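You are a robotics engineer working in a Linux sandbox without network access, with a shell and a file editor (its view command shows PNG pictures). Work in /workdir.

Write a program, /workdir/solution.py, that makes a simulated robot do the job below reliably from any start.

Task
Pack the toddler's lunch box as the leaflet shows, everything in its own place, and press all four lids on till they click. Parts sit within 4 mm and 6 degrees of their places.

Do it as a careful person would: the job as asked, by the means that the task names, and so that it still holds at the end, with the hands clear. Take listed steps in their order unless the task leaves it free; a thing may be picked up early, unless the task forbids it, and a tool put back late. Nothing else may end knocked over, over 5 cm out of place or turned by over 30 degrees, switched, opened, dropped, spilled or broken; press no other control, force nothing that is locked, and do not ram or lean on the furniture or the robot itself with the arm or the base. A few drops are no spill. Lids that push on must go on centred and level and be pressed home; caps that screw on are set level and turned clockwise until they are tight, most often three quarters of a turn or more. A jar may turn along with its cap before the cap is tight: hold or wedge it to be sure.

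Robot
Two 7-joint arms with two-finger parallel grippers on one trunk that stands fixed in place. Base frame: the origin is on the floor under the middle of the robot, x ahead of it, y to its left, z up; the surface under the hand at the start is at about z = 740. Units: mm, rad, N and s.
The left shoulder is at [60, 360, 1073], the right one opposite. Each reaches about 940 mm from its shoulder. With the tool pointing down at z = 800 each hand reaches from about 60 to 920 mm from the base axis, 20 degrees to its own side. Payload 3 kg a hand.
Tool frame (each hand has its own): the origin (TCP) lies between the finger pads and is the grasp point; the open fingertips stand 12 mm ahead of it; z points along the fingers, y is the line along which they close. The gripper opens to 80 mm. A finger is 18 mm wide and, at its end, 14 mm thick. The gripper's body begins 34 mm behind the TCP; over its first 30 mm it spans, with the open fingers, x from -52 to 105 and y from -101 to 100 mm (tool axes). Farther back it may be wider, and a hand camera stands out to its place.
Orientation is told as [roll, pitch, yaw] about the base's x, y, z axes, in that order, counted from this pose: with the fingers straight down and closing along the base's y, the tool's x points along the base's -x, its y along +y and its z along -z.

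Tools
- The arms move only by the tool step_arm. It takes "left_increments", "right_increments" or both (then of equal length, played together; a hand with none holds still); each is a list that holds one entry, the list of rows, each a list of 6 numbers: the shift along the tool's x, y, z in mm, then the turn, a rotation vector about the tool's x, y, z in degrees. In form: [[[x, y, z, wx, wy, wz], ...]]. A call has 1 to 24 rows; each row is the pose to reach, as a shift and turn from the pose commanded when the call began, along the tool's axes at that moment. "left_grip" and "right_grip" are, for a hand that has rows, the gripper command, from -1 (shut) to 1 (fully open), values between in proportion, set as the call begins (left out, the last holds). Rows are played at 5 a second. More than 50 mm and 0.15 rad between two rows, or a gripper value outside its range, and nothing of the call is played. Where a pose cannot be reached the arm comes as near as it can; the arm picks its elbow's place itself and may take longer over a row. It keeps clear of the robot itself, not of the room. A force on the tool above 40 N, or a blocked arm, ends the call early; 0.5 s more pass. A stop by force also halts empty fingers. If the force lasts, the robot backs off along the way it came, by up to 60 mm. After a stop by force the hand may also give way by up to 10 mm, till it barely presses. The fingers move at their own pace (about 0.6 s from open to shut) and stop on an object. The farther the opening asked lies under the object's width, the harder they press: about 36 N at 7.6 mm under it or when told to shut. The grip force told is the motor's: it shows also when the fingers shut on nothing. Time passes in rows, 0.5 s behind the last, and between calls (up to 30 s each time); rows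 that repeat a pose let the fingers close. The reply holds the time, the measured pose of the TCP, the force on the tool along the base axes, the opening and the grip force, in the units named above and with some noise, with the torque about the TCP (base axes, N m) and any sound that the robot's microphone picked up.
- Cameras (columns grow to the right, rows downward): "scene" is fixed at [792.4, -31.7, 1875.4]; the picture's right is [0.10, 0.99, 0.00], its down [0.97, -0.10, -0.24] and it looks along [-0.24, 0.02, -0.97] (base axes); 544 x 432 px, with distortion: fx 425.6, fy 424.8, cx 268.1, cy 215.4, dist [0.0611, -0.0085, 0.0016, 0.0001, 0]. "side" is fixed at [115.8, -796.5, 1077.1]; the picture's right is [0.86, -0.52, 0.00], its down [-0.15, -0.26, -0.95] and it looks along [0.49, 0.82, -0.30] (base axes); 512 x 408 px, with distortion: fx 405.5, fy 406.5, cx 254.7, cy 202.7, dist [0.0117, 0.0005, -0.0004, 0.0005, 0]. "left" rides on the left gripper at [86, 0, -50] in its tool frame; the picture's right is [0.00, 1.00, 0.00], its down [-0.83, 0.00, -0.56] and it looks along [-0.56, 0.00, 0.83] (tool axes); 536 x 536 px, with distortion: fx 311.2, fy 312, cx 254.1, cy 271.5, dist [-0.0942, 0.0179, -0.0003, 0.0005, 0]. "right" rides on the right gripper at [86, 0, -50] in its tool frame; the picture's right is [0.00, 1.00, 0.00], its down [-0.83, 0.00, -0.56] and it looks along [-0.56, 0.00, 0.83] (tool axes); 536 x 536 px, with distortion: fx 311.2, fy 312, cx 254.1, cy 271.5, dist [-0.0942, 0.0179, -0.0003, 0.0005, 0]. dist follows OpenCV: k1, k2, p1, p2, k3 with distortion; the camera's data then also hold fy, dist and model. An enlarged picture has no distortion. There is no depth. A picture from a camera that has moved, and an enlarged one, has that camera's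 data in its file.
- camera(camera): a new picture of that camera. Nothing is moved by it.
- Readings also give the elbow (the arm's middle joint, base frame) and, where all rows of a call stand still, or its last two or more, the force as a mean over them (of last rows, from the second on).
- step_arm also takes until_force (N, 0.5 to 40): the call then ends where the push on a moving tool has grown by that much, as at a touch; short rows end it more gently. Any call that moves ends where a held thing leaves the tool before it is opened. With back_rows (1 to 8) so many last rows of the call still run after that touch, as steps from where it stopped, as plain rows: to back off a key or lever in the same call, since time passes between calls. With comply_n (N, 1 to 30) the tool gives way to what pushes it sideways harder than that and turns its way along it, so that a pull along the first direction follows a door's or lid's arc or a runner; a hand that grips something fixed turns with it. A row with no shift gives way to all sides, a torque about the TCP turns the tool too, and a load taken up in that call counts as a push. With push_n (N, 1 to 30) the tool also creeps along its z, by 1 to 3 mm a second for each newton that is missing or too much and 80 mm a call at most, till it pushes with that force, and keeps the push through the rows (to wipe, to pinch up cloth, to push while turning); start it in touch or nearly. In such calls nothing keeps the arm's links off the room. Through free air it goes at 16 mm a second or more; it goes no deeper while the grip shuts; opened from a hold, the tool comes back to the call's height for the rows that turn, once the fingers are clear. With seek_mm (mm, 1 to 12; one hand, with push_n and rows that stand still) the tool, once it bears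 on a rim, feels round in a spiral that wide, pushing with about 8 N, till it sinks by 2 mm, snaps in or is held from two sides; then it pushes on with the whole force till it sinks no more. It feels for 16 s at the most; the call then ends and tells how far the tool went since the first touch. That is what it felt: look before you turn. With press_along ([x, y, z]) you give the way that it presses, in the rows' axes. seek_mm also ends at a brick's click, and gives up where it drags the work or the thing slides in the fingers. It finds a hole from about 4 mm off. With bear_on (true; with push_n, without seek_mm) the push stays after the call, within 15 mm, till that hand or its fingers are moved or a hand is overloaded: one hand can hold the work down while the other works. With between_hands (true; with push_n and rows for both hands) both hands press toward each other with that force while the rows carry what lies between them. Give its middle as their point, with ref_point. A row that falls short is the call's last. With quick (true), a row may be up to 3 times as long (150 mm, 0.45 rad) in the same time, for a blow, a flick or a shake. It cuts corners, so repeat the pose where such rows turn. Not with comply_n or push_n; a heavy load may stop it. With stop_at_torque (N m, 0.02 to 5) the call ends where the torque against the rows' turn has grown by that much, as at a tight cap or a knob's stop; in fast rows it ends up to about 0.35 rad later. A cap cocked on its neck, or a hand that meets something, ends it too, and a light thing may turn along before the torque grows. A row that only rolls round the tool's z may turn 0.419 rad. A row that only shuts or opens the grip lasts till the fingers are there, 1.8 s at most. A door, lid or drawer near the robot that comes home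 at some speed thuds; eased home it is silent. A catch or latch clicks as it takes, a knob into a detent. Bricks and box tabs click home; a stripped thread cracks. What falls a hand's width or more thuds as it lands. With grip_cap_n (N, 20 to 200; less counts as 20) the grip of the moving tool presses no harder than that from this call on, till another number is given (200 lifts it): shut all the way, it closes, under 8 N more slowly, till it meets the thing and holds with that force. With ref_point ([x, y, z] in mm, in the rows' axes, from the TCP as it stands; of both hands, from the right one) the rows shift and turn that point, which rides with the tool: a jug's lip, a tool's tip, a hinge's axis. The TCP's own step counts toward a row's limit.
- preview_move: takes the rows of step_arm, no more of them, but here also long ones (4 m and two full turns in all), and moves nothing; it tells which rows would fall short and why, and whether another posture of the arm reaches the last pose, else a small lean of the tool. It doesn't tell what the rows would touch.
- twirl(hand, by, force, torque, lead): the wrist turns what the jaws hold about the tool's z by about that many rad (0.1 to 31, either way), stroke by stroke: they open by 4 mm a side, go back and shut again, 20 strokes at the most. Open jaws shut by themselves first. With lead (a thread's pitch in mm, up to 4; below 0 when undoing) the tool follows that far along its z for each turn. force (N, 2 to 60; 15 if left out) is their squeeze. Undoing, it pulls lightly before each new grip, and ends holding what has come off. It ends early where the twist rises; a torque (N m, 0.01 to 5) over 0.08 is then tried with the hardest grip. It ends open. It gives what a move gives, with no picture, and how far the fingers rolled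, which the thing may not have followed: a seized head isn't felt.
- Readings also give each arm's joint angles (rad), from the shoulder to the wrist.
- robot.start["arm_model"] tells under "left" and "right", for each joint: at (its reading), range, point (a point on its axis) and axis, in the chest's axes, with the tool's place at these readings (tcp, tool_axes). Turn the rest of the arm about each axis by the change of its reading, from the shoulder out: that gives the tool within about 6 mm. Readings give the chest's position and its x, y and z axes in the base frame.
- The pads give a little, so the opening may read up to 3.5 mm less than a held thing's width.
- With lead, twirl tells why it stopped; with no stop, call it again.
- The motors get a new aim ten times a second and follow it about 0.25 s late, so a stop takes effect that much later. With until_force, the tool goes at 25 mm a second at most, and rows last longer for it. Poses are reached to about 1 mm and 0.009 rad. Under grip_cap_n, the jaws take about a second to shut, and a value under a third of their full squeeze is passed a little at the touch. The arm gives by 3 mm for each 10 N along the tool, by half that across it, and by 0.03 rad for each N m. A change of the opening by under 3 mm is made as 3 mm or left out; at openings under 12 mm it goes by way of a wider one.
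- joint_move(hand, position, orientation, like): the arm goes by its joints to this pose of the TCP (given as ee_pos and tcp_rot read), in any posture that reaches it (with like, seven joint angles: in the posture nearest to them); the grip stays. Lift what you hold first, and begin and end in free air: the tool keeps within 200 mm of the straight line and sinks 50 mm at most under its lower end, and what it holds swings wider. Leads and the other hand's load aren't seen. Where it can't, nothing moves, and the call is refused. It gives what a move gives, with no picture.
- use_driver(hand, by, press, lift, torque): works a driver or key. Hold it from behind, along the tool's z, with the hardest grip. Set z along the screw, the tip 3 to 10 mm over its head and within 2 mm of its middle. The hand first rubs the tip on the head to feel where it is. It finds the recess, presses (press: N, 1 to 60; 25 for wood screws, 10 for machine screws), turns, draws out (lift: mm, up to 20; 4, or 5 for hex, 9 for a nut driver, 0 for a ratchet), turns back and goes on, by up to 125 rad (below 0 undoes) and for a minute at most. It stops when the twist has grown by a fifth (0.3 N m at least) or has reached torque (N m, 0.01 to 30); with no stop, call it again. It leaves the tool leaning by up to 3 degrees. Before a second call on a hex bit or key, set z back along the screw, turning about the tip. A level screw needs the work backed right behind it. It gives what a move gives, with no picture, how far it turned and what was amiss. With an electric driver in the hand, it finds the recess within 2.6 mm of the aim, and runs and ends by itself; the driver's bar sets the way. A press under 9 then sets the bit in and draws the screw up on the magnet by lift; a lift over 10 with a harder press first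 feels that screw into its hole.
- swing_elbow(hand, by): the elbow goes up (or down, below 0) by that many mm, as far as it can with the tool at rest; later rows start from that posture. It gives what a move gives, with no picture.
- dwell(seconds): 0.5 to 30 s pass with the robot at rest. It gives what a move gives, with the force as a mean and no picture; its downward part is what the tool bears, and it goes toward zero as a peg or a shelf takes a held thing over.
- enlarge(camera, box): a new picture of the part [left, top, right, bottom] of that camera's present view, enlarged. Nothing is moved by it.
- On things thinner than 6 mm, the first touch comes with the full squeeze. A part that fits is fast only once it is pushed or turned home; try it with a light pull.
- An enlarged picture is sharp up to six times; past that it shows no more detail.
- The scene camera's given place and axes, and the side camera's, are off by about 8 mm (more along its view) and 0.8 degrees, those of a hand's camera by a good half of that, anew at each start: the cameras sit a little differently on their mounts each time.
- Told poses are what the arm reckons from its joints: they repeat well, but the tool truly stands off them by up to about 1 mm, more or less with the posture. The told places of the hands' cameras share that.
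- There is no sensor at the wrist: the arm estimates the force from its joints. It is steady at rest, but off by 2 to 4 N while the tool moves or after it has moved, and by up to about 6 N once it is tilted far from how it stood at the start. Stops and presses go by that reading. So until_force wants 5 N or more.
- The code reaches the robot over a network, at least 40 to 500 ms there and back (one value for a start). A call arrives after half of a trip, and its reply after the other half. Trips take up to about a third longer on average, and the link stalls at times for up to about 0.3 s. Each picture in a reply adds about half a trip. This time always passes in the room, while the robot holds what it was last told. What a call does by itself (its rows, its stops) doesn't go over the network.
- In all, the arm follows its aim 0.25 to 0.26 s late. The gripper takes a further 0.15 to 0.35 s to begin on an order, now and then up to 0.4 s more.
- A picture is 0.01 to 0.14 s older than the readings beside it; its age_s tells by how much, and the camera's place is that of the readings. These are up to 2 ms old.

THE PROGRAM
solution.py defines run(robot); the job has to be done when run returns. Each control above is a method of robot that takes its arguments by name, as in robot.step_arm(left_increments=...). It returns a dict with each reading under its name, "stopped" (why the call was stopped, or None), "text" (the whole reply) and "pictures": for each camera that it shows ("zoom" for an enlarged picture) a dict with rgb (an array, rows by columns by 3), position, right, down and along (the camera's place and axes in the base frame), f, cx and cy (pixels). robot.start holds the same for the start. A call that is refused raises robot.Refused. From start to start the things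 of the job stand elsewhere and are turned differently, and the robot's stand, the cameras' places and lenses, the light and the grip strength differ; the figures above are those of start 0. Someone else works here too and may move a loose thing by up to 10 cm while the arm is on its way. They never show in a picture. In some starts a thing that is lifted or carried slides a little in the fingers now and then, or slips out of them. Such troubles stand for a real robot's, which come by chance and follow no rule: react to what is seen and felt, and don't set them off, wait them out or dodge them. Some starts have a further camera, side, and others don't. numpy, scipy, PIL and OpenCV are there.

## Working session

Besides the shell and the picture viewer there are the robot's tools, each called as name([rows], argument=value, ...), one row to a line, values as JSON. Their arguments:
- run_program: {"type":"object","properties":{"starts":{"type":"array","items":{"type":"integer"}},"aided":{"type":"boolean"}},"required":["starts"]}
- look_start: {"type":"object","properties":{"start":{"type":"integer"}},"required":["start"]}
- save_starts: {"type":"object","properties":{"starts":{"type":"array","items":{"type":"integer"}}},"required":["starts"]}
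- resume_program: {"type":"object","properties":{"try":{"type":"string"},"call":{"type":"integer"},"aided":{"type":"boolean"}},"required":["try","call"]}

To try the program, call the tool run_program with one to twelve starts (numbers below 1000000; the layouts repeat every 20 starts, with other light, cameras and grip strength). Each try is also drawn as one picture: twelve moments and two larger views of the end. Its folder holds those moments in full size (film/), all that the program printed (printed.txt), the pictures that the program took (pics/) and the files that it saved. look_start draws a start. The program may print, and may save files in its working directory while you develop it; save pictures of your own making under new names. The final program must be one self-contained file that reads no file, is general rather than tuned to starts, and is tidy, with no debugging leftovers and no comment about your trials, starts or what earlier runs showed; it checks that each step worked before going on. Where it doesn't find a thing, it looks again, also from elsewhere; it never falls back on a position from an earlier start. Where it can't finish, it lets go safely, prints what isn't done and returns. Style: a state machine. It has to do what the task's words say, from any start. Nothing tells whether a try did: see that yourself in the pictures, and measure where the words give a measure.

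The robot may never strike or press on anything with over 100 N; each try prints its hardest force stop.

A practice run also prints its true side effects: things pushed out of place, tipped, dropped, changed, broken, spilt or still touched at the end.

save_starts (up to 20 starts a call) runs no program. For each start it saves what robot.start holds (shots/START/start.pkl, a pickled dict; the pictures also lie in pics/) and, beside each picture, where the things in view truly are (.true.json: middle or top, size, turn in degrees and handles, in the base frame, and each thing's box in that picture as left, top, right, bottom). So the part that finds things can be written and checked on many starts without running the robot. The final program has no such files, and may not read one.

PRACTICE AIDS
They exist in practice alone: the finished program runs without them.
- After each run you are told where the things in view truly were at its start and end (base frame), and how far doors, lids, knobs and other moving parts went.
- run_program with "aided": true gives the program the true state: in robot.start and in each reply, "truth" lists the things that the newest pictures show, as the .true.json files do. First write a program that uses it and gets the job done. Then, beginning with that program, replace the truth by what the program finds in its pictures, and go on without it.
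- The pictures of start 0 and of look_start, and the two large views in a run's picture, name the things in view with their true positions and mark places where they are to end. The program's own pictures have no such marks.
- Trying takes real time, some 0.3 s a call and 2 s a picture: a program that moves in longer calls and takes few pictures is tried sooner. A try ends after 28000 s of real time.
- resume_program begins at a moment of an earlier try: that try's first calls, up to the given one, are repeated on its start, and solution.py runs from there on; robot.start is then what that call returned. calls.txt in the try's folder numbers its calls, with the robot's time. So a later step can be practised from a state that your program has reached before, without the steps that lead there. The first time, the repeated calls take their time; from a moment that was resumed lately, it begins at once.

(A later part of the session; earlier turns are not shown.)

```bash
cd /workdir; cat src/d_search.py src/f_bench.py
```

```text
# ----------------------------------------------------------------------------- finding

GRID = 3.0
CREDIBLE = 0.38
WORK_AREA = np.array([[240.0, -720.0], [1060.0, 720.0]])


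def covers(footprint, point, margin=0.0):
    return cv2.pointPolygonTest(footprint, tuple(map(float, point[:2])), True) > -margin


def plan_view(colour, height, views, area):
    """How strongly the views show a colour at each place of a level plane."""
    x, y = np.mgrid[area[0, 0]:area[1, 0]:GRID, area[0, 1]:area[1, 1]:GRID]
    points = np.c_[x.ravel(), y.ravel(), np.full(x.size, height)]
    total, weights = np.zeros(x.shape), np.full(x.shape, 0.03)
    for view in views:
        pixels = view.project(points)[0].reshape(*x.shape, 2)
        steepness = ((view.eye[2] - height) / np.linalg.norm(points - view.eye, axis=1)).reshape(x.shape)
        weight = view.sample(view.field, pixels) * steepness ** 4
        table = np.median(view.contrast(colour)[view.field > 0][::16])
        total += weight * np.maximum(view.sample(view.contrast(colour), pixels) - table, -0.1)
        weights += weight
    return (total / weights).astype(np.float32)


def stencil(kind, frame):
    """A filter that answers to a thing's footprint standing out from its surround."""
    half = int(np.linalg.norm(kind.size[:2]) / 2 / GRID) + 9
    inside = np.zeros((2 * half + 1,) * 2, np.uint8)
    for points, colour in kind.hulls:
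        if colour == kind.colour:
            corners = (apply(frame, points)[:, 1::-1] / GRID + half) * 16
            cv2.fillConvexPoly(inside, cv2.convexHull(corners.astype(np.int32)), 1, shift=4)
    smear = int((0.55 * kind.size[2] - kind.size[1]) / 2 / GRID)
    if smear > 0:
        inside = cv2.dilate(inside, disc(smear))
    away = cv2.distanceTransform(1 - inside, cv2.DIST_L2, 3)
    core = (inside > 0) & (cv2.distanceTransform(inside, cv2.DIST_L2, 3) < 7)
    surround = (away > 1) & (away < 6)
    return (core / core.sum() - surround / surround.sum()).astype(np.float32)


def guesses(kind, rest, views, area, number, taken, floor=TABLE):
    """The likeliest frames on a floor, away from the taken footprints, for a thing that lies in this way."""
    coloured = apply(rest, np.vstack([points for points, colour in kind.hulls if colour == kind.colour]))
    rest = shifted(rest, (coloured.min(0) + coloured.max(0)) * (-0.5, -0.5, 0))
    image = plan_view(kind.colour, floor + (RIM if kind is BOX else min(coloured[:, 2].max(), 22) + 2), views, area)
    order = kind.symmetry if tilt_of(rest) < 0.1 else 1
    step = np.clip(14 / max(kind.size[:2]), 4 * DEG, 30 * DEG)
    yaws = np.arange(0, 2 * np.pi / order, step) if order else [0.0]
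    answers = np.array([cv2.filter2D(image, -1, stencil(kind, level(0, 0, 0, yaw) @ rest)) for yaw in yaws])
    best = answers.max(0)
    peaks = np.argwhere((best == cv2.dilate(best, np.ones((9, 9)))) & (best > 0.1))
    peaks = [peak for peak in peaks if not any(covers(footprint, area[0] + GRID * peak) for footprint in taken)]
    frames = []
    for i, j in sorted(peaks, key=lambda peak: -best[tuple(peak)])[:number]:
        yaw = yaws[answers[:, i, j].argmax()]
        turns = [0] if order != 1 else [0, np.pi] if kind.symmetry else np.arange(8) * np.pi / 4
        frames += [level(*(area[0] + GRID * np.array([i, j])), floor, yaw + extra) @ rest for extra in turns]
    return frames


def best_views(kind, frame, views, number=4):
    """The views that show most of a thing, and from nearest."""
    points = apply(frame, kind.points[::max(len(kind.points) // 24, 1)])
    merits = [view.sees(points).mean() ** 2 / np.linalg.norm(view.eye - frame[:3, 3]) for view in views]
    return [views[k] for k in np.argsort(merits)[::-1][:number] if merits[k] > 0.1 * max(merits)]


def footings(kind, frame, supports):
    """The ways in which a thing at this place may rest: on the table, on a support, or against its edge.

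    Yields each as a starting frame, its prior and the handicap of its score.
    """
    middle = apply(frame, kind.middle)
    base = shifted(frame, UP * (TABLE - apply(frame, kind.points)[:, 2].min()))
    on_table = True
    for support in supports:
        local, half = apply(inverse(support.frame), middle)[:2], support.kind.size[:2] / 2
        outward = local - np.clip(local, -half + 6, half - 6)
        beyond, height = (abs(local) - half).max(), support.kind.size[2]
        on_table &= beyond > -6
        if beyond < 6:
            start = shifted(base, UP * height)
            yield start, resting(kind, start), 0.0
        if -6 < beyond < max(kind.size[:2]) / 2 + 8 and kind.size[0] < 150:
            down = unit(support.frame[:3, :2] @ outward)
            slope = np.arctan2(height, max(kind.size[:2]) * 0.75)
            start = moved(base, np.r_[0, 0, height * 0.7, slope * np.cross(UP, down)], kind.middle)
            yield start, resting(kind, start, 2.0, 0.1), 0.03
    if on_table:
        yield base, resting(kind, base), 0.0


def settle(kind, frame, views, supports, screens=(), reaches=(10, 6, 4, 2.5, 1.5)):
    """The best fit of a thing near this frame."""
    views = best_views(kind, frame, views)
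    fits = [Thing(kind, frame)]
    for start, prior, handicap in footings(kind, frame, supports) if views else ():
        fits.append(fit(kind, start, views, prior, reaches, screens))
        fits[-1].score -= handicap
    return max(fits, key=lambda thing: thing.score)


def search(kind, views, known=(), area=WORK_AREA):
    """All that looks like this kind of thing in the views, apart from the known things; the best first."""
    supports = [thing for thing in known if thing.kind in SUPPORTS]
    screens = [thing for thing in known if thing.kind in (BOX, RACK)]
    taken = [thing.footprint for thing in known if thing.kind not in SUPPORTS]
    number = kind.count + (9 if kind.colour in PALE else 3)
    reaches = (25, 15, 10, 6, 4, 2.5, 1.5) if kind.size[0] > 150 else (10, 6, 4, 2.5, 1.5)
    frames = [frame for rest in kind.rests for frame in guesses(kind, rest, views, area, number, taken)]
    if kind in DIVIDERS:
        frames += [rack.frame @ level(0, y, 0) for rack in supports if rack.kind is RACK for y in SLOTS]
    found = [settle(kind, frame, views, supports, screens, reaches) for frame in frames]
    if kind is BOX:     # its narrow compartments are so dark that a fit may leave them out
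        found += [settle(kind, thing.frame @ level(x, y, 0), views, supports, screens, reaches)
                  for thing in sorted(found, key=lambda thing: -thing.trust)[:3:2] if thing.score < 0.85
                  for x, y in ((35, 0), (-35, 0), (0, 35), (0, -35))]
    return sorted(found, key=lambda thing: -thing.trust)


def tumbled(kind, views, known, area):
    """The best fit of a dropped thing that may have landed at any height and lean, in views from several sides."""
    alike = [thing for thing in known if thing.kind.colour == kind.colour or {thing.kind.colour, kind.colour} <= set(PALE)]
    screens = [thing for thing in known if thing.kind in (BOX, RACK, *DIVIDERS)]
    fits = [Thing(kind, np.eye(4))]
    for floor, rest in product(TABLE + np.array([4, 24, 44]), kind.landings):
        taken = [thing.footprint for thing in alike if thing.middle[2] > floor - 10]
        for frame in guesses(kind, rest, views, area, 3, taken, floor):
            found = fit(kind, frame, views, resting(kind, frame, 15, 0.4), (14, 10, 7, 5, 3, 2, 1.5), screens)
            if (apply(found.frame, kind.points)[:, 2].min() > TABLE - 3
                    and all(np.linalg.norm(found.middle - thing.middle) > 10 for thing in alike)):
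                found.perched = True
                fits.append(found)
    return max(fits, key=lambda thing: thing.trust)


def overlap(first, second):
    """Whether two fitted things claim the same room."""
    return (first.kind in SUPPORTS) == (second.kind in SUPPORTS) and (
        covers(first.footprint, second.middle, 6) or covers(second.footprint, first.middle, 6))


def discover(wanted, views, known, area=WORK_AREA):
    """Looks for as many things of each kind as wanted says, apart from the known ones."""
    found = []
    for group in ((BOX, LEAFLET, COVER, BOARD, RACK), PARTS):
        fits = [thing for kind in group if wanted.get(kind) for thing in search(kind, views, known + found, area)]
        for thing in sorted(fits, key=lambda thing: -thing.trust):
            if (thing.trust > CREDIBLE and sum(other.kind is thing.kind for other in found) < wanted[thing.kind]
                    and not any(overlap(thing, other) for other in known + found)):
                found.append(thing)
    return found


# ----------------------------------------------------------------------------- the bench

def around(point, radius):
    return np.clip(point[:2] + np.array([[-radius], [radius]]), *WORK_AREA)


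def on_table(frame):
    return level(*frame[:2, 3], TABLE, yaw_of(frame))


class Bench:
    """What is known of the things on the table, and the means to look at them and to move over them."""

    def __init__(self, robot):
        self.robot, self.readings = robot, dict(robot.start)
        self.arms = [Arm(robot, name, self.readings) for name in ("left", "right")]
        self.box, self.loose, self.packed = None, [], []
        self.ground = None      # the outline round where the things stood at first: that much is surely table

    @property
    def things(self):
        return ([self.box] if self.box else []) + self.loose + self.packed

    def missing(self):
        """How many things of each kind are not accounted for."""
        return {kind: kind.count - sum(thing.kind is kind for thing in self.things) for kind in KINDS}

    def screens(self, thing):
        return [other for other in self.things if other is not thing and other.kind not in (BOARD, LEAFLET)
                and gap(other.frame, thing.frame) < 150 + other.kind.size[0] / 2]

    def go(self, arm, goal, opening=None, load=None):
        """Takes a hand and the points of its load to the goal, or above it, well over all that may stand about."""
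        widest = max(arm.opening, opening or 0)
        stop = arm.move(*route(arm, goal, widest, load, Terrain(self.things, RIM)), opening=opening)
        if stop:
            raise Fault(f"the {arm.name} hand was stopped on its way: {stop}")

    def rise(self, arm, load=None):
        """Lifts a hand straight up till it and its load are over all that may stand about."""
        height = clear_height(arm.pose, arm.opening, load, Terrain(self.things, RIM))
        if height > arm.pose[2, 3]:
            arm.move(raised_to(arm.pose, height), step=12)

    def park(self, arm):
        """Takes a hand home; by its joints if the arm is wound too far for a straight way."""
        try:
            if np.linalg.norm(arm.pose[:3, 3] - arm.home[:3, 3]) > 20:
                self.go(arm, arm.home, 80)
        except Fault:
            if arm.wound < 0.9:
                raise
        if arm.wound > 0.45:
            arm.unwind()

    def travel(self, arm, goal, opening):
        """As go for an empty hand, once the other arm is out of the way."""
        self.park(self.arms[arm is self.arms[0]])
        if arm.wound > 0.9:
            self.park(arm)
        self.go(arm, goal, opening)

    def look(self, arm):
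        reply = self.robot.camera(camera=arm.name)
        self.readings.update(reply)
        return View(reply["pictures"][arm.name], arm.pose, arm.opening, arm.mount, arm.balance)

    def tour(self, arm, stations):
        """Views from each of these tool poses."""
        views = []
        for station in stations:
            self.travel(arm, arm.within_reach(station), 80)
            views.append(self.look(arm))
        return views

    def look_down(self, arm, thing, swivel=0.0):
        """A view of a thing from close above, with the hand swivelled by so much from how it stands."""
        yaw = yaw_of(arm.pose @ DOWN) - np.copysign(swivel, arm.twist(arm.pose))
        return self.tour(arm, [tool((*thing.middle[:2], 950), yaw) @ pose((-35, 0, 0))])[0]

    def drag(self, way, firmness):
        """Draws a thing along with the fingertips on its top; returns False if its top stands too high."""
        arm, bite = way.arm, UP * (way.bite + 0.5 * min(firmness, 3))
        self.travel(arm, shifted(way.start, UP * 12), way.opening)
        too_high = (arm.move(shifted(way.start, UP * 12), step=8, until_force=8)
                    or arm.move(shifted(way.start, UP * 3), step=4, until_force=5))
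        if not too_high:
            arm.move(shifted(way.start, -bite), shifted(way.end, -bite), step=way.pace)
        self.rise(arm)
        return not too_high

    def stations(self, arm, shift=0.0):
        """Tool poses from which an arm's camera covers its half of the table."""
        x = self.box.middle[0] + shift
        return [tool((max(x + dx, 310), y * arm.side, 1080), 0) for dx, y in ((-190, 420), (60, 420), (60, 140), (-190, 140))]

    def sweep(self, shift):
        """Looks over the whole table again for what is missing."""
        views = [view for arm in self.arms for view in self.tour(arm, self.stations(arm, shift))]
        self.loose += discover(self.missing(), views, self.things)

    def circle(self, arm, point):
        """Views of a point from three sides."""
        yaw = arm.bearing(point) - arm.side * 45 * DEG
        return self.tour(arm, [tool((*point[:2], 960), yaw + arm.side * extra * DEG) for extra in (80, 0, -80)])

    def calibrate(self, arm, views, close_views):
        """Finds the colour cast and the true pose of an arm's camera, and with them the box."""
        arm.balance = table_colour(views)
        for view in views:
            view.rebalance(arm.balance)
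        for start in [self.box] + search(BOX, close_views, area=around(self.box.middle, 280)):
            mount, found = calibrate(views, on_table(start.frame))
            if found.score > 0.75:
                arm.mount, self.box.frame = mount, facing(found.frame, close_views)
                return
        raise Fault("the box is not to be made out")

    def move_box(self, frame):
        change, self.box.frame = frame @ inverse(self.box.frame), frame
        for thing in self.packed:
            thing.frame = change @ thing.frame

    def follow_box(self, view, screens=()):
        """Fits the box near where it was; returns whether the view bears it out."""
        prior = close_to(self.box.frame, np.zeros(3), (1, 1, 0.3, 0.001, 0.001, 0.01))
        found = fit(BOX, self.box.frame, [view], prior, (3, 2, 1.5), screens)
        if found.score < 0.6:
            farther = fit(BOX, self.box.frame, [view], prior, (8, 6, 4, 2.5, 1.5), screens)
            found = farther if farther.score > found.score + 0.08 else found
        if found.score > 0.4:
            self.move_box(on_table(found.frame))
        return found.score > 0.4

    def keep_track(self, view):
        if not self.follow_box(view):
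            self.seek_box(view)

    def seek_box(self, view):
        """Finds the box after it has been moved."""
        found = search(BOX, [view], area=around(self.box.middle, 280))
        if not found or found[0].trust < CREDIBLE:
            raise Fault("the box is not to be seen")
        yaw = yaw_of(self.box.frame)
        self.move_box(level(*found[0].frame[:2, 3], TABLE, yaw + wrap(yaw_of(found[0].frame) - yaw, np.pi)))

    def measure(self, thing, views):
        """Fits a thing that sits level in the box; returns how well the views bear it out."""
        prior, screens = close_to(thing.frame, thing.kind.middle, (5, 5, 0.5, 0.005, 0.005, 0.1)), self.screens(thing)
        if thing.kind in (SANDWICH, RICE_CAKE, *CUTLERY):
            views = [view.brightened() for view in views]
            found = fit(crown(thing.kind), thing.frame, views, prior, (8, 5, 4, 3.5), screens)
        else:
            found = fit(thing.kind, thing.frame, views, prior, (8, 5, 3, 2, 1.5), screens)
        if found.score > CREDIBLE:
            thing.frame = raised_to(found.frame, thing.frame[2, 3])
        return found.score

    def relocate(self, thing, views):
        """Finds a loose thing where it was or, failing that, nearby; returns whether it did."""
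        others = [other for other in self.things if other is not thing]
        supports = [other for other in others if other.kind in SUPPORTS]
        reaches = (6, 4, 2.5, 1.5)
        if thing.perched:
            found = fit(thing.kind, thing.frame, views, resting(thing.kind, thing.frame), reaches, self.screens(thing))
        else:
            found = settle(thing.kind, thing.straightened, views, supports, self.screens(thing), reaches)
        if angle_between(thing.frame, thing.straightened) > 3 * DEG:
            prior = resting(thing.kind, thing.frame, 2.0, 0.1)
            leaning = fit(thing.kind, thing.frame, views, prior, reaches, self.screens(thing))
            found = leaning if leaning.score > found.score + 0.03 else found
        if found.score < 0.55 and not thing.overturned:
            nearby = discover({thing.kind: 1}, views, others, around(thing.middle, 120 + thing.kind.size[0] / 2))
            found = max([found] + nearby, key=lambda candidate: candidate.trust)
        if found.score > 0.4:
            thing.frame = found.frame
        return found.score > 0.4

    def seek_dropped(self, arm, kind, point, place):
        """The thing of this kind that has landed near a point on its way to a place, or None."""
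        views, area = self.circle(arm, point), around(point, 110 + kind.size[0] / 2)
        if covers(self.box.footprint, point, 40):
            self.follow_box(views[1])
        found = tumbled(kind, views, self.things, area)
        plain = discover({kind: 1}, views, self.things, area)
        if kind in DIVIDERS and found.overturned:
            found.frame = notched(found, views)
            plain = [settle(kind, found.straightened, views, [thing for thing in self.loose if thing.kind in SUPPORTS])]
        if plain and plain[0].score > found.score - 0.06:
            found = plain[0]
            found.perched = apply(found.frame, kind.points)[:, 2].min() > TABLE + BOARD.size[2] + 3
        if HOLDS[kind].soft and gap(pose(point), place) < 100:      # shaded there, food hardly stands out
            shaded = Thing(kind, place, perched=True)
            if self.measure(shaded, views) > max(found.score, 0.5):
                return shaded
        return found if found.score > CREDIBLE else None

    def peer(self, arm, thing, heading):
        """An enlarged view of a thing, slanting down on it from the side that lies this way."""
        stations = [tool((*thing.middle[:2], 850), heading + np.pi + extra * DEG) @ pose((45, 0, 0)) for extra in (0, 25, -25)]
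        self.travel(arm, arm.within_reach(next(filter(arm.reaches, stations), stations[0])), 80)
        view = self.look(arm)
        pixels = view.project(apply(thing.frame, thing.kind.points))[0]
        box = np.clip([pixels.min(0) - 20, pixels.max(0) + 20], 0, view.limit)
        reply = self.robot.enlarge(camera=arm.name, box=[int(edge) for edge in box.ravel()])
        return View(reply["pictures"]["zoom"], arm.pose, arm.opening, arm.mount, arm.balance)

    def side_up(self, arm, thing):
        """Finds which way up a piece of cutlery lies; from above, its back looks much like its face."""
        along, screens = np.arctan2(thing.frame[1, 0], thing.frame[0, 0]), self.screens(thing)
        views = [self.peer(arm, thing, along + side) for side in (QUARTER, -QUARTER)]
        starts = [rolled(thing.frame, thing.kind, k * QUARTER) for k in range(4)]
        fits = [fit(thing.kind, start, views, resting(thing.kind, start, 3, 0.05), (6, 4, 2.5, 1.5, 1, 0.7), screens)
                for start in starts]
        best = max(fits, key=lambda found: found.score + snugness(found, views, screens) - 0.03 * found.overturned)
        if best.score > CREDIBLE:
            thing.frame = best.frame

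    def review(self, thing, view):
        """Notices neighbours of a thing that are no longer where they were."""
        for other in self.screens(thing):
            if other in self.loose and other.kind not in SUPPORTS:
                found = fit(other.kind, other.frame, [view], resting(other.kind, other.frame), (4, 2), self.screens(other))
                if found.seen > 50 and found.score < 0.25:
                    self.relocate(other, [view])

    def load_in_hand(self, arm, kind, frame, view):
        """Fits a thing that was taken in this frame; it may since have slid down or swung between the pads."""
        shape = gripped(kind, arm.opening)
        pads, jaws = apply(inverse(frame), view.tool[:3, 3]), view.tool[:3, 1]
        ahead = unit(np.cross(jaws, UP))
        axes = np.c_[ahead, jaws, np.cross(ahead, jaws)]
        roll = 0.03 if HOLDS[kind].soft or kind is ICE_PACK else 0.003
        across = 0.1 if kind is COVER else 1        # the jaws centre it better than its few edges in view can tell
        best = fit(shape, frame, [view], close_to(frame, pads, (1, across, 0.4, roll, 0.005, 0.003), axes), (4, 2.5, 1.5))
        to_beat = best.score + (0.2 if kind is RICE_CAKE else 0.12)
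        for slide, swing in ((3, 0), (8, 0), (4, 14), (4, -14), (4, 30), (4, -30)):
            if to_beat < (1 if slide < 4 else 0.7):
                start = moved(frame, np.r_[-slide * axes[:, 2], swing * DEG * jaws], pads)
                prior = close_to(start, pads, (1, across, 3, max(roll, 0.01), 0.08, 0.01), axes)
                found = fit(shape, start, [view], prior, (10, 7, 4, 2.5, 1.5))
                if found.score > to_beat:
                    best, to_beat = found, found.score + 0.05
        return best
```

```bash
cd /workdir; cat src/e_plan.py
```

```text
# ----------------------------------------------------------------------------- planning

def surface(solids, spacing):
    """Points spread over the faces of blocks."""
    points = []
    for solid in solids:
        low, high = solid.min(0), solid.max(0)
        axes = [np.linspace(a, b, int(np.ceil((b - a) / spacing)) + 1) for a, b in zip(low, high)]
        grid = np.stack(np.meshgrid(*axes), -1).reshape(-1, 3)
        points.append(grid[np.any((grid == low) | (grid == high), axis=1)])
    return np.vstack(points)


CAMERA = pose((86, 0, -50), turn((0, -34 * DEG, 0)))
BODY = np.vstack([surface([block((-29, 29), (-100, 100), (-56, -35)), block((-51, -30), (-45, 45), (-80, -58))], 11.0),
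                  apply(CAMERA, surface([block((-12, 12), (-12, 12), (-18, 0))], 9.0))])
WRIST = surface([block((-33, 33), (-100, 100), (-105, -60)), block((-60, 60), (-60, 60), (-260, -110))], 30.0)


@lru_cache
def finger_points(opening):
    return surface(hand_blocks(opening)[1:], 4.8)


class Terrain:
    """The height of all that stands on the table, widened by three margins."""

    TIGHT, EASY, WIDE = 2, 5, 8

    def __init__(self, things, least=0.0):
        self.origin = WORK_AREA[0]
        heights = np.zeros(np.diff(WORK_AREA, axis=0)[0].astype(int), np.float32)
        solids = [apply(thing.frame, solid) for thing in things for solid in thing.kind.solids]
        for solid in sorted(solids, key=lambda solid: solid[:, 2].max()):
            corners = ((solid[:, 1::-1] - self.origin[::-1]) * 16).astype(np.int32)
            cv2.fillConvexPoly(heights, cv2.convexHull(corners), float(solid[:, 2].max() - TABLE), shift=4)
        heights = np.maximum(heights, least)
        self.heights = {margin: cv2.dilate(heights, disc(margin)) for margin in (0, self.TIGHT, self.EASY, self.WIDE)}

    def under(self, points, margin):
        heights = self.heights[margin]
        cells = np.clip(np.rint(points[:, :2] - self.origin).astype(int), 0, np.array(heights.shape) - 1)
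        return TABLE + heights[cells[:, 0], cells[:, 1]]

    def room(self, frame, points, margin):
        """How far points of a frame could sink before they touch."""
        placed = apply(frame, points)
        return (placed[:, 2] - self.under(placed, margin)).min()

    def hand_room(self, frame, opening, margin=TIGHT):
        return min(self.room(frame, finger_points(round(opening)), margin), self.room(frame, BODY, self.WIDE) - 1.5,
                   self.room(frame, WRIST, self.WIDE) - 10)


@dataclass
class Hold:
    """How the jaws take a kind of thing: they close along its y."""
    height: float               # of the TCP over its foot
    width: float
    squeeze: float              # the opening asked
    offsets: tuple = (0,)       # along its length
    rolls: tuple = (0,)         # leans and
    skews: tuple = (0,)         # turns of the hand, in degrees, that it follows when the jaws shut
    spare: float = 5.0          # how much higher it may be taken for want of room
    soft: bool = False
    thin: bool = False          # whether the fingertips have to feel for what it lies on
    bite: float = 1.6           # how deep the fingertips are set on its top to drag it

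    @property
    def release(self):
        return max(self.width + 6, 14)


ROLLS = (0, -3, 3, -6, 6, -9, 9, -12, 12, -16, 16, -20, 20)
HOLDS = {
    LONG_DIVIDER: Hold(30, 4, 0, (0, -15, 15, -55, 55, -80, 80), ROLLS, spare=7),
    SHORT_DIVIDER: Hold(30, 4, 0, (-19, 19, 0, -42, 42), ROLLS, spare=7),
    ORANGE_POT: Hold(39, 50, 42), GREEN_POT: Hold(39, 50, 42), PURPLE_POT: Hold(39, 50, 42),
    POT_LID: Hold(16.5, 57, 49, spare=1.5),
    SANDWICH: Hold(24, 50, 47.4, (0, -8, 8), ROLLS[:5], spare=4, soft=True, bite=0.7),
    RICE_CAKE: Hold(17, 50, 45.3, soft=True, bite=2.0),
    MUFFIN: Hold(31, 50, 45, skews=(0, -8, 8, -16, 16), soft=True, bite=4.0),
    FORK: Hold(18, 16, 10, (-16, -2, -34), ROLLS, spare=3.5), SPOON: Hold(18, 16, 10, (-16, -2, -34), ROLLS, spare=3.5),
    ICE_PACK: Hold(46, 20, 13, (0, -18, 18, -34, 34, -47, 47), ROLLS),
    COVER: Hold(36, 14, 0, (0, -15, 15), ROLLS[:5], spare=1.5),
    BOX: Hold(RIM, 3, 0, bite=6.0),
}
FLAT_HOLDS = {
    ICE_PACK: Hold(33, 45.6, 38, (-44, 44, 0), ROLLS[:5]),
    LONG_DIVIDER: Hold(24, 36, 29, (-52, 52, -85, 85), ROLLS[:9], spare=8.5, thin=True),
    SHORT_DIVIDER: Hold(24, 36, 29, (-52, 52), ROLLS[:9], spare=8.5, thin=True),
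}


def hold_of(kind, grasp):
    return FLAT_HOLDS[kind] if kind in FLAT_HOLDS and abs(grasp[2, 1]) > 0.7 else HOLDS[kind]


@dataclass
class Option:
    """One way to take a thing or to put it down."""
    cost: float
    tool: np.ndarray
    opening: float = 0.0        # of the jaws on their way down
    fall: float = 0.0           # how far the tool stays above where it would be with more room


@dataclass
class Plan:
    cost: float
    arm: Arm
    thing: Thing
    grasp: np.ndarray           # the tool in the thing's frame
    pick: Option
    place: Option
    spot: np.ndarray = None     # where the thing is put down or handed over on its way, if it is
    onward: "Plan" = None       # of the hand that takes it over

    @property
    def hold(self):
        return hold_of(self.thing.kind, self.grasp)

    def adapt_pick(self, terrain):
        """Brings the pick up to date; returns whether it is still much the same."""
        old, self.pick = self.pick, best_pick(self.arm, self.thing, self.grasp, terrain, self.pick.tool)
        return (self.pick.cost < old.cost + 20 and gap(self.pick.tool, old.tool) < 12
                and angle_between(self.pick.tool, old.tool) < 20 * DEG)

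    def set_aside(self, grasp, things, arms):
        """Changes the plan to putting the held thing down, where it came from or at a free spot."""
        kind, terrain = self.thing.kind, Terrain(things)
        spots = free_spots(self.thing, things, terrain, arms)
        if kind not in DIVIDERS and not self.thing.perched and tilt_of(self.thing.frame) < 3 * DEG:
            spots.insert(0, self.thing.frame)
        for spot in spots:
            place = best_place(self.arm, kind, equals(kind, spot), grasp, terrain, self.arm.pose)
            if place.cost < np.inf and place.fall < 4 and (self.spot is None or gap(spot, self.spot) > 50):
                self.grasp, self.place, self.spot = grasp, place, spot
                return


@dataclass
class Drag:
    """The fingertips on a thing's top take it to a goal, as the tool goes from start to end."""
    arm: Arm
    goal: np.ndarray
    start: np.ndarray
    end: np.ndarray
    opening: float
    bite: float
    pace: float                 # mm to a row


def spins(kind):
    count = kind.symmetry or 24
    return [level(0, 0, 0, 2 * np.pi * k / count) for k in range(count)]


def grasps(kind, roll=0.0):
    """The tool frames in which a thing that is rolled over by so much can be held, with what each costs."""
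    side = rolled(np.eye(4), kind, -roll)
    hold = hold_of(kind, side)
    for offset, flip in product(hold.offsets, (0, np.pi) if kind.symmetry == 1 or roll else (0,)):
        for pitch in range(-88, 89, 8) if kind.symmetry == 0 and len(kind.landings) > 1 else range(-48, 49, 8):
            pads = side @ level(offset, 0, hold.height - 6, flip) @ pose(rotation=turn((0, pitch * DEG, 0)))
            lift = 6 + min(abs(pitch), 40) / 25
            grasp = pads @ pose((0, 0, lift)) @ DOWN
            if not hold.thin or offset * grasp[0, 0] > 0 and offset * grasp[0, 2] < 1:      # with room for the other hand
                yield grasp, 0.1 * abs(offset - hold.offsets[0]) + 0.1 * abs(pitch)


def aligned(thing):
    """A thing's frame with its y level: a round one is turned, and a leaning divider stood up as the jaws will do."""
    if thing.kind in DIVIDERS and not thing.overturned:
        return rolled(thing.frame, thing.kind, -np.arctan2(*thing.frame[2, 1:3]))
    if thing.kind.symmetry:
        return thing.frame
    return thing.frame @ level(0, 0, 0, np.arctan2(thing.frame[2, 1], thing.frame[2, 0]) if tilt_of(thing.frame) > 0.03
                               else -yaw_of(thing.frame))


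def strain(arm, frame, like=None):
    """What an arm's posture costs, more if it is unlike a given one; infinite where it does not reach."""
    outward = np.cos(np.arctan2(frame[1, 2], frame[0, 2]) - arm.bearing(frame[:3, 3]))
    if not arm.reaches(frame) or tilt_of(frame @ DOWN) > (70 if outward > 0.85 else 51) * DEG:
        return np.inf
    if like is not None:
        return strain(arm, frame) + 0.4 * angle_between(frame, like) / DEG
    twist, reserve = abs(arm.twist(frame)) / DEG, arm.reserve(frame)
    return (0.3 * tilt_of(frame @ DOWN) / DEG + 0.02 * twist + 0.2 * max(twist - 125, 0) + 0.3 * max(12 - reserve, 0)
            + 0.6 * max(8 - arm.wrist_bend(frame) / DEG, 0) + 0.02 * max(-arm.side * frame[1, 3] - 100, 0))


def best_pick(arm, thing, grasp, terrain, like=None):
    """The best tool pose from which the shutting jaws bring a thing into this grasp."""
    hold, frame, options = hold_of(thing.kind, grasp), aligned(thing), []
    for spin in spins(thing.kind):
        exact = frame @ spin @ grasp
        if abs(exact[2, 1]) < 0.45 and exact[2, 2] < -0.3 and arm.reserve(exact) > -70:
            for roll, skew in product(hold.rolls, hold.skews):
                pads = exact @ pose(rotation=turn((roll * DEG, 0, skew * DEG)))
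                cost = abs(roll) + 0.15 * roll ** 2 + 1.5 * abs(skew) + 30 * abs(exact[2, 1])
                options.append(Option(strain(arm, pads, like) + cost, pads))
    best, width = Option(np.inf, frame), hold.width + 2 * gap(frame, thing.frame)
    for option in sorted(options, key=lambda option: option.cost):
        for extra, margin, penalty in ((19, Terrain.EASY, 0), (14, Terrain.TIGHT, 6), (9, Terrain.TIGHT, 16)):
            if option.cost + penalty < best.cost:
                opening = max(width + extra, 14)
                lift = max(1.5 - terrain.hand_room(option.tool, opening, margin), 0)
                higher_finger = lift + hold.thin * width / 2 * abs(option.tool[:3, 1] @ frame[:3, 1])
                cost = option.cost + penalty + min(3, 15 / hold.spare) * lift
                if higher_finger < hold.spare and cost < best.cost:
                    best = Option(cost, shifted(option.tool, UP * lift), opening, lift)
    return best


def set_down(arm, hold, pads, terrain, like):
    """The lowest that the tool can come towards this pose with room to let go."""
    if not arm.reaches(pads) and not arm.reaches(shifted(pads, UP * 30)):
        return Option(np.inf, pads)
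    fall = max(1 - min(terrain.hand_room(pads, opening) for opening in (max(hold.width - 8 * hold.soft, 0), hold.release)), 0)
    pads = shifted(pads, UP * fall)
    return Option(strain(arm, pads, like) + fall, pads, hold.release, fall)


def best_place(arm, kind, goals, grasp, terrain, like=None):
    """goals are the frames at which the thing may be put, each with its cost."""
    options = []
    for goal, cost in goals:
        options.append(set_down(arm, hold_of(kind, grasp), goal @ grasp, terrain, like))
        options[-1].cost += cost
    return min(options, key=lambda option: option.cost)


def equals(kind, goal):
    return [(goal @ spin, 0.0) for spin in spins(kind)]


def nearest_equal(kind, goal, frame):
    """Of the frames that put a thing at its goal, the one that is turned most like this frame."""
    if not kind.symmetry:
        return level(*goal[:3, 3], yaw_of(frame))
    return min((goal @ spin for spin in spins(kind)), key=lambda equal: angle_between(equal, frame))


def best_drag(arm, thing, goal, terrain):
    """The handiest Drag by this arm, or None. The box is drawn with the fingers astride its leading wall."""
    kind, long = thing.kind, thing.kind.size[0] > 100
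    opening, along = 20 if long else 28 if kind in (MUFFIN, *POTS) else 0, -18 if kind in CUTLERY else 0
    if kind is BOX:
        opening, along = 14, np.copysign(84.5, (inverse(thing.frame) @ goal)[0, 3])
    start = raised_to(thing.straightened, goal[2, 3])
    top = level(*thing.middle[:2], apply(start, kind.hulls[0][0])[:, 2].max(), np.arctan2(start[1, 0], start[0, 0]))
    heading, outward = unit(goal[:3, 3] - start[:3, 3]), np.cross(unit((start[:3, 3] - arm.shoulder) * (1, 1, 0)), UP)
    pace = 8 if kind is BOX else 1 + gap(start, goal) / 30      # drawn slowly, the box would let its contents creep
    axes, yaws, asides = [outward], range(0, 360, 15), (0,)
    if long and thing.roll:
        axes, yaws, asides = [outward, top[:3, 0], -top[:3, 0]], (90, 270, 82, 262, 98, 278), (0, -10, 10)
    elif long:
        yaws, asides = (90, 270), (0, -4, 4)
    for lean, axis in product(np.arange(0, 50, 8) * DEG, axes):
        options = []
        for yaw, aside in product(yaws, asides):
            hand = tool((0, 0, 0), yaw_of(top) + yaw * DEG, lean * axis)
            fingers = apply(hand, finger_points(opening))
            tips = fingers[fingers[:, 2] < fingers[:, 2].min() + 0.5].mean(0)
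            hand = shifted(hand, apply(top, (along, aside, 0)) - tips)
            ends = hand, goal @ inverse(start) @ hand
            cost = strain(arm, ends[0], arm.pose) + strain(arm, ends[1]) + abs(aside)
            if cost < np.inf and min(terrain.hand_room(end, opening, 0) for end in ends) > 2:
                cramped = min(terrain.hand_room(end, opening) for end in ends) < 2
                rocking = abs(hand[:3, 0] @ heading) * (kind is MUFFIN)     # unless a finger is ahead and one behind
                cost += 100 * cramped + 150 * rocking
                options.append((cost, Drag(arm, goal, *ends, opening, HOLDS[kind].bite, pace)))
        if options:
            return min(options, key=lambda option: option[0])[1]
    return None


def clearing(arms, things, thing, ground):
    """The shortest Drag that brings a thing to where a hand can take it without leaving the ground, or None."""
    def blocked(frame):
        placed = apply(frame, skin(kind))
        return np.sum(placed[:, 2] < terrain.under(placed, 0) - 1.5)

    kind, terrain = thing.kind, Terrain([other for other in things if other is not thing])
    foot, on_edge = rolled(thing.frame, kind, -thing.roll), kind is ICE_PACK and not thing.roll
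    slides = thing.roll and tilt_of(foot) < 12 * DEG if kind in DIVIDERS else kind not in POTS and tilt_of(foot) < 5 * DEG
    plain = [grasp for grasp, _ in grasps(kind, thing.roll)
             if tilt_of(thing.straightened @ grasp @ DOWN) < (1 if on_edge else 25) * DEG]
    for distance, heading in product(range(20, 141, 20), range(0, 360, 180 if on_edge else 30) if slides else ()):
        along = turn((0, 0, yaw_of(foot) + heading * DEG))[:, 0]
        way = [shifted(thing.frame, along * reach) for reach in range(10, distance + 1, 10)]
        if (covers(ground, apply(way[-1], kind.middle), -12)
                and max(map(blocked, way)) <= 2 * blocked(thing.frame)
                and any(best_pick(arm, Thing(kind, way[-2]), grasp, terrain).cost < 25 for arm, grasp in product(arms, plain))):
            for drag in filter(None, (best_drag(arm, thing, way[-1], terrain) for arm in arms)):
                return drag
    return None


def giving_way(arms, things, thing):
    """The Drag that takes the box a little away from a part that it hems in; None if that would not help."""
    def pick_cost(box_frame):
        terrain = Terrain(others + [Thing(BOX, box_frame)])
        return min(best_pick(arm, thing, grasp, terrain).cost for arm in arms for grasp, _ in grasps(thing.kind, thing.roll))

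    box = next(other for other in things if other.kind is BOX)
    others = [other for other in things if not covers(box.footprint, other.middle)]
    goal = box.frame @ level(-np.copysign(45, apply(inverse(box.frame), thing.middle)[0]), 0, 0)
    terrain = Terrain(others)
    if (thing in others and terrain.room(goal, skin(BOX), Terrain.TIGHT) > -1.5
            and pick_cost(goal) + 15 < pick_cost(box.frame)):
        return next(filter(None, (best_drag(arm, box, goal, terrain) for arm in arms)), None)
    return None


def free_spots(thing, others, terrain, arms):
    """Free, level places for a thing among the others, the handiest first."""
    heights = terrain.heights[0][::2, ::2]
    edges = cv2.morphologyEx(heights, cv2.MORPH_GRADIENT, np.ones((3, 3))) > 1
    room = 2 * cv2.distanceTransform(1 - edges.astype(np.uint8), cv2.DIST_L2, 5)
    among = cv2.convexHull(np.vstack([other.footprint for other in others + [thing] if other.kind is not LEAFLET]))
    box = next(other.footprint for other in others if other.kind is BOX)
    needed = 45 if thing.kind in DIVIDERS else np.linalg.norm(thing.kind.size[:2]) / 2 + 8
    rated = []
    for i, j in 10 * np.argwhere(((heights < BOARD.size[2] + 1) & (room > needed))[::10, ::10]):
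        place = WORK_AREA[0] + 2 * np.array([i, j])
        if covers(among, place, -45) and not covers(box, place):
            far = max(np.linalg.norm(place - arm.shoulder[:2]) for arm in arms)
            cost = (max(needed + 45 - room[i, j], 0) + 0.25 * max(far - 760, 0)
                    + 0.03 * np.linalg.norm(place - thing.middle[:2]))
            rated.append((cost, np.r_[place, TABLE + heights[i, j]]))
    chosen = []
    for _, place in sorted(rated, key=lambda entry: entry[0]):
        if len(chosen) < 5 and all(np.linalg.norm(place - other) > 70 for other in chosen):
            chosen.append(place)
    spots = [level(*place, yaw) for place in chosen for yaw in np.arange(8 if thing.kind.symmetry else 1) * np.pi / 4]
    return [spot for spot in spots if terrain.room(spot, skin(thing.kind), Terrain.TIGHT) > -1.5]


class Planner:
    """Finds the arm and the grasp with which a thing gets to its goal, if need be with a stop on the way."""

    DETOUR = 30.0   # the cost of a stop

    def __init__(self, arms, things, thing, goal):
        self.arms, self.thing, self.kind, self.goals = arms, thing, thing.kind, equals(thing.kind, goal)
        self.others = [other for other in things if other is not thing]
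        self.without, terrain = Terrain(self.others), Terrain(things)
        holds = [(arm, grasp, cost + arm.handicap) for arm in arms for grasp, cost in grasps(self.kind)]
        picks = [(arm, grasp, cost, best_pick(arm, thing, grasp, terrain)) for arm, grasp, cost in holds]
        self.picks = sorted((entry for entry in picks if entry[3].cost < np.inf), key=lambda e: e[2] + e[3].cost)[:24]
        straight = [(arm, grasp, cost + best_place(arm, self.kind, self.goals, grasp, self.without).cost)
                    for arm, grasp, cost in holds if tilt_of(grasp @ DOWN) < 10 * DEG]
        self.straight = sorted(straight, key=lambda entry: entry[2])[:8]

    def towards(self, goals, spot=None):
        places = [best_place(arm, self.kind, goals, grasp, self.without) for arm, grasp, _, _ in self.picks]
        return [Plan(cost + pick.cost + place.cost, arm, self.thing, grasp, pick, place, spot)
                for (arm, grasp, cost, pick), place in zip(self.picks, places) if place.cost < np.inf]

    def stops(self, spot):
        """The frames in which the thing may be put down at a spot, each with its cost."""
        leans = [(0, 0.0)]
        if not self.kind.symmetry and tilt_of(self.thing.frame) > 45 * DEG:
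            leans += [(lean * DEG, 1.2 * abs(lean)) for lean in (-24, -12, 12, 24)]
            leans += [(side * tilt_of(self.thing.frame), 70.0) for side in (-1, 1)]
        turns = [np.eye(4)] if self.kind.symmetry else spins(self.kind)
        return [(spot @ spin @ (lying(self.kind.points, (0, lean, 0)) if lean else np.eye(4)), cost)
                for lean, cost in leans for spin in turns]

    def onward(self, spot):
        """What it would cost to go on from a spot with a straight hand."""
        thing = Thing(self.kind, spot)
        return min([150] + [cost + best_pick(arm, thing, grasp, self.without).cost for arm, grasp, cost in self.straight])

    def best(self):
        plans = [plan for plan in self.towards(self.goals) if plan.place.fall < 62]
        for plan in plans:
            plan.cost += tilt_of(plan.grasp @ DOWN) / DEG
        if self.kind not in DIVIDERS and all(plan.cost > self.straight[0][2] + self.DETOUR for plan in plans):
            for spot in free_spots(self.thing, self.others, self.without, self.arms):
                ways = [plan for plan in self.towards(self.stops(spot), spot) if plan.place.fall < 4]
                if ways:
                    plans.append(min(ways, key=lambda plan: plan.cost))
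                    plans[-1].cost += self.DETOUR + self.onward(spot)
        return min(plans, key=lambda plan: plan.cost, default=None)


def righting(arms, things, thing):
    """The Plan for the next move of a long thing that has tumbled, or None.

    It is brought to where there is room, stood on its end, and laid down upright; these moves are rated last to first.
    """
    kind, others = thing.kind, [other for other in things if other is not thing]
    without = Terrain(others)
    spots = free_spots(thing, others, without, arms)
    holds = [(arm, grasp) for arm in arms for roll in {0, thing.roll} for grasp, _ in grasps(kind, roll)]

    def taking(stop, plans):
        terrain = Terrain(others + [stop])
        picks = [best_pick(plan.arm, stop, plan.grasp, terrain) for plan in plans]
        return min((replace(plan, cost=plan.cost + pick.cost + plan.arm.handicap, pick=pick)
                    for plan, pick in zip(plans, picks) if pick.cost < np.inf), key=lambda plan: plan.cost, default=None)

    plans, best = [], None
    for rotation in (0, 0, 0), (0, -QUARTER, 0), (thing.roll, 0, 0):
        stops = [spot @ lying(kind.points, rotation) for spot in spots]
        onward = [taking(Thing(kind, stop), plans) for stop in stops] if plans else None
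        goals = [(stop, 0.0) for stop in stops] if not plans else [(stop, plan.cost) for stop, plan in zip(stops, onward) if plan]
        plans = []
        for arm, grasp in holds if goals else ():
            if tilt_of(stops[0] @ grasp @ DOWN) < 70 * DEG:
                place = best_place(arm, kind, goals, grasp, without)
                if place.cost < np.inf and place.fall < 0.5:
                    plans.append(Plan(place.cost, arm, thing, grasp, None, place, place.tool @ inverse(grasp)))
        best = taking(thing, plans)
        if best or not plans:
            break
    return best


BACK, ASIDE = pose((0, 0, -45)), pose((70, 0, -45))      # the way of a hand that leaves the other


def passing(arms, things, thing, goal):
    """The Plan for a divider that lies flat, or None.

    One hand lifts it by its edges at one end and holds it aslant for the other, which takes it by its faces.
    The hands keep a hand's thickness apart, with their cameras facing away from each other.
    """
    kind, plans = thing.kind, []
    terrain, without = Terrain(things), Terrain([other for other in things if other is not thing])
    for (giver, taker), (edges, _) in product((arms, arms[::-1]), grasps(kind, thing.roll)):
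        end = np.sign(edges[0, 3])
        faces = level(edges[0, 3] - 94 * end, 0, HOLDS[kind].height, np.pi * (end < 0)) @ DOWN
        pick, place = best_pick(giver, thing, edges, terrain), best_place(taker, kind, equals(kind, goal), faces, without)
        for x, z, lean in product((460, 500, 540, 580), (960, 1020), (-45, 45)) if place.fall < 1 else ():
            meeting = pose((x, 0, z), turn((0, lean * DEG, 0)) @ turn((0, 0, end * giver.side * QUARTER)))
            offer = Option(sum(max(strain(arm, meeting @ grasp @ step) for step in (np.eye(4), BACK, ASIDE))
                               for arm, grasp in ((giver, edges), (taker, faces))), meeting @ edges)
            cost = giver.handicap + pick.cost + offer.cost + place.cost + 0.3 * abs(edges[0, 3])
            plans.append(Plan(cost, giver, thing, edges, pick, offer, meeting, Plan(cost, taker, thing, faces, pick, place)))
    return min((plan for plan in plans if plan.cost < np.inf), key=lambda plan: plan.cost, default=None)


@lru_cache
def skin(kind):
    return surface(kind.solids, 7.0) if kind.size[0] > 60 else kind.points


def clear_height(frame, opening, load, terrain):
    """The height of the tool at which it and the points of its load pass well over everything."""
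    room = terrain.hand_room(frame, opening, Terrain.WIDE)
    if load is not None:
        sag = 5 + 0.2 * abs(load[:, 0]).max()       # should the load slide and swing in the jaws
        room = min(room, terrain.room(frame, load, Terrain.WIDE) - sag)
    return frame[2, 3] - room + 10


def route(arm, goal, opening, load, terrain):
    """The corners of a low, free way from the hand's pose to the goal, or to just above what is there."""
    def drawn_in(frame, distance):
        return shifted(frame, distance * unit((arm.shoulder - frame[:3, 3]) * (1, 1, 0)))

    def frames_along(corners):
        return [frame for start, end in zip(corners, corners[1:]) for frame in arm.line(start, end, 14.0)]

    best_cost, best = np.inf, None
    for first, last in sorted(product((0, 70, 150), repeat=2), key=sum):
        if 0.3 * (first + last) + goal[2, 3] < best_cost:
            corners = [arm.pose, drawn_in(arm.pose, first), drawn_in(goal, last), goal]
            height = max(clear_height(frame, opening, load, terrain) for frame in frames_along(corners))
            corners = [raised_to(frame, max(frame[2, 3], height)) for frame in corners]
            cost = (max(height, goal[2, 3]) + 0.3 * (first + last)
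                    + 100 * sum(not arm.reaches(frame) for frame in frames_along(corners)))
            if cost < best_cost:
                best_cost, best = cost, corners
    return best + [best[-1], raised_to(goal, max(goal[2, 3], clear_height(goal, opening, load, terrain)))]
```

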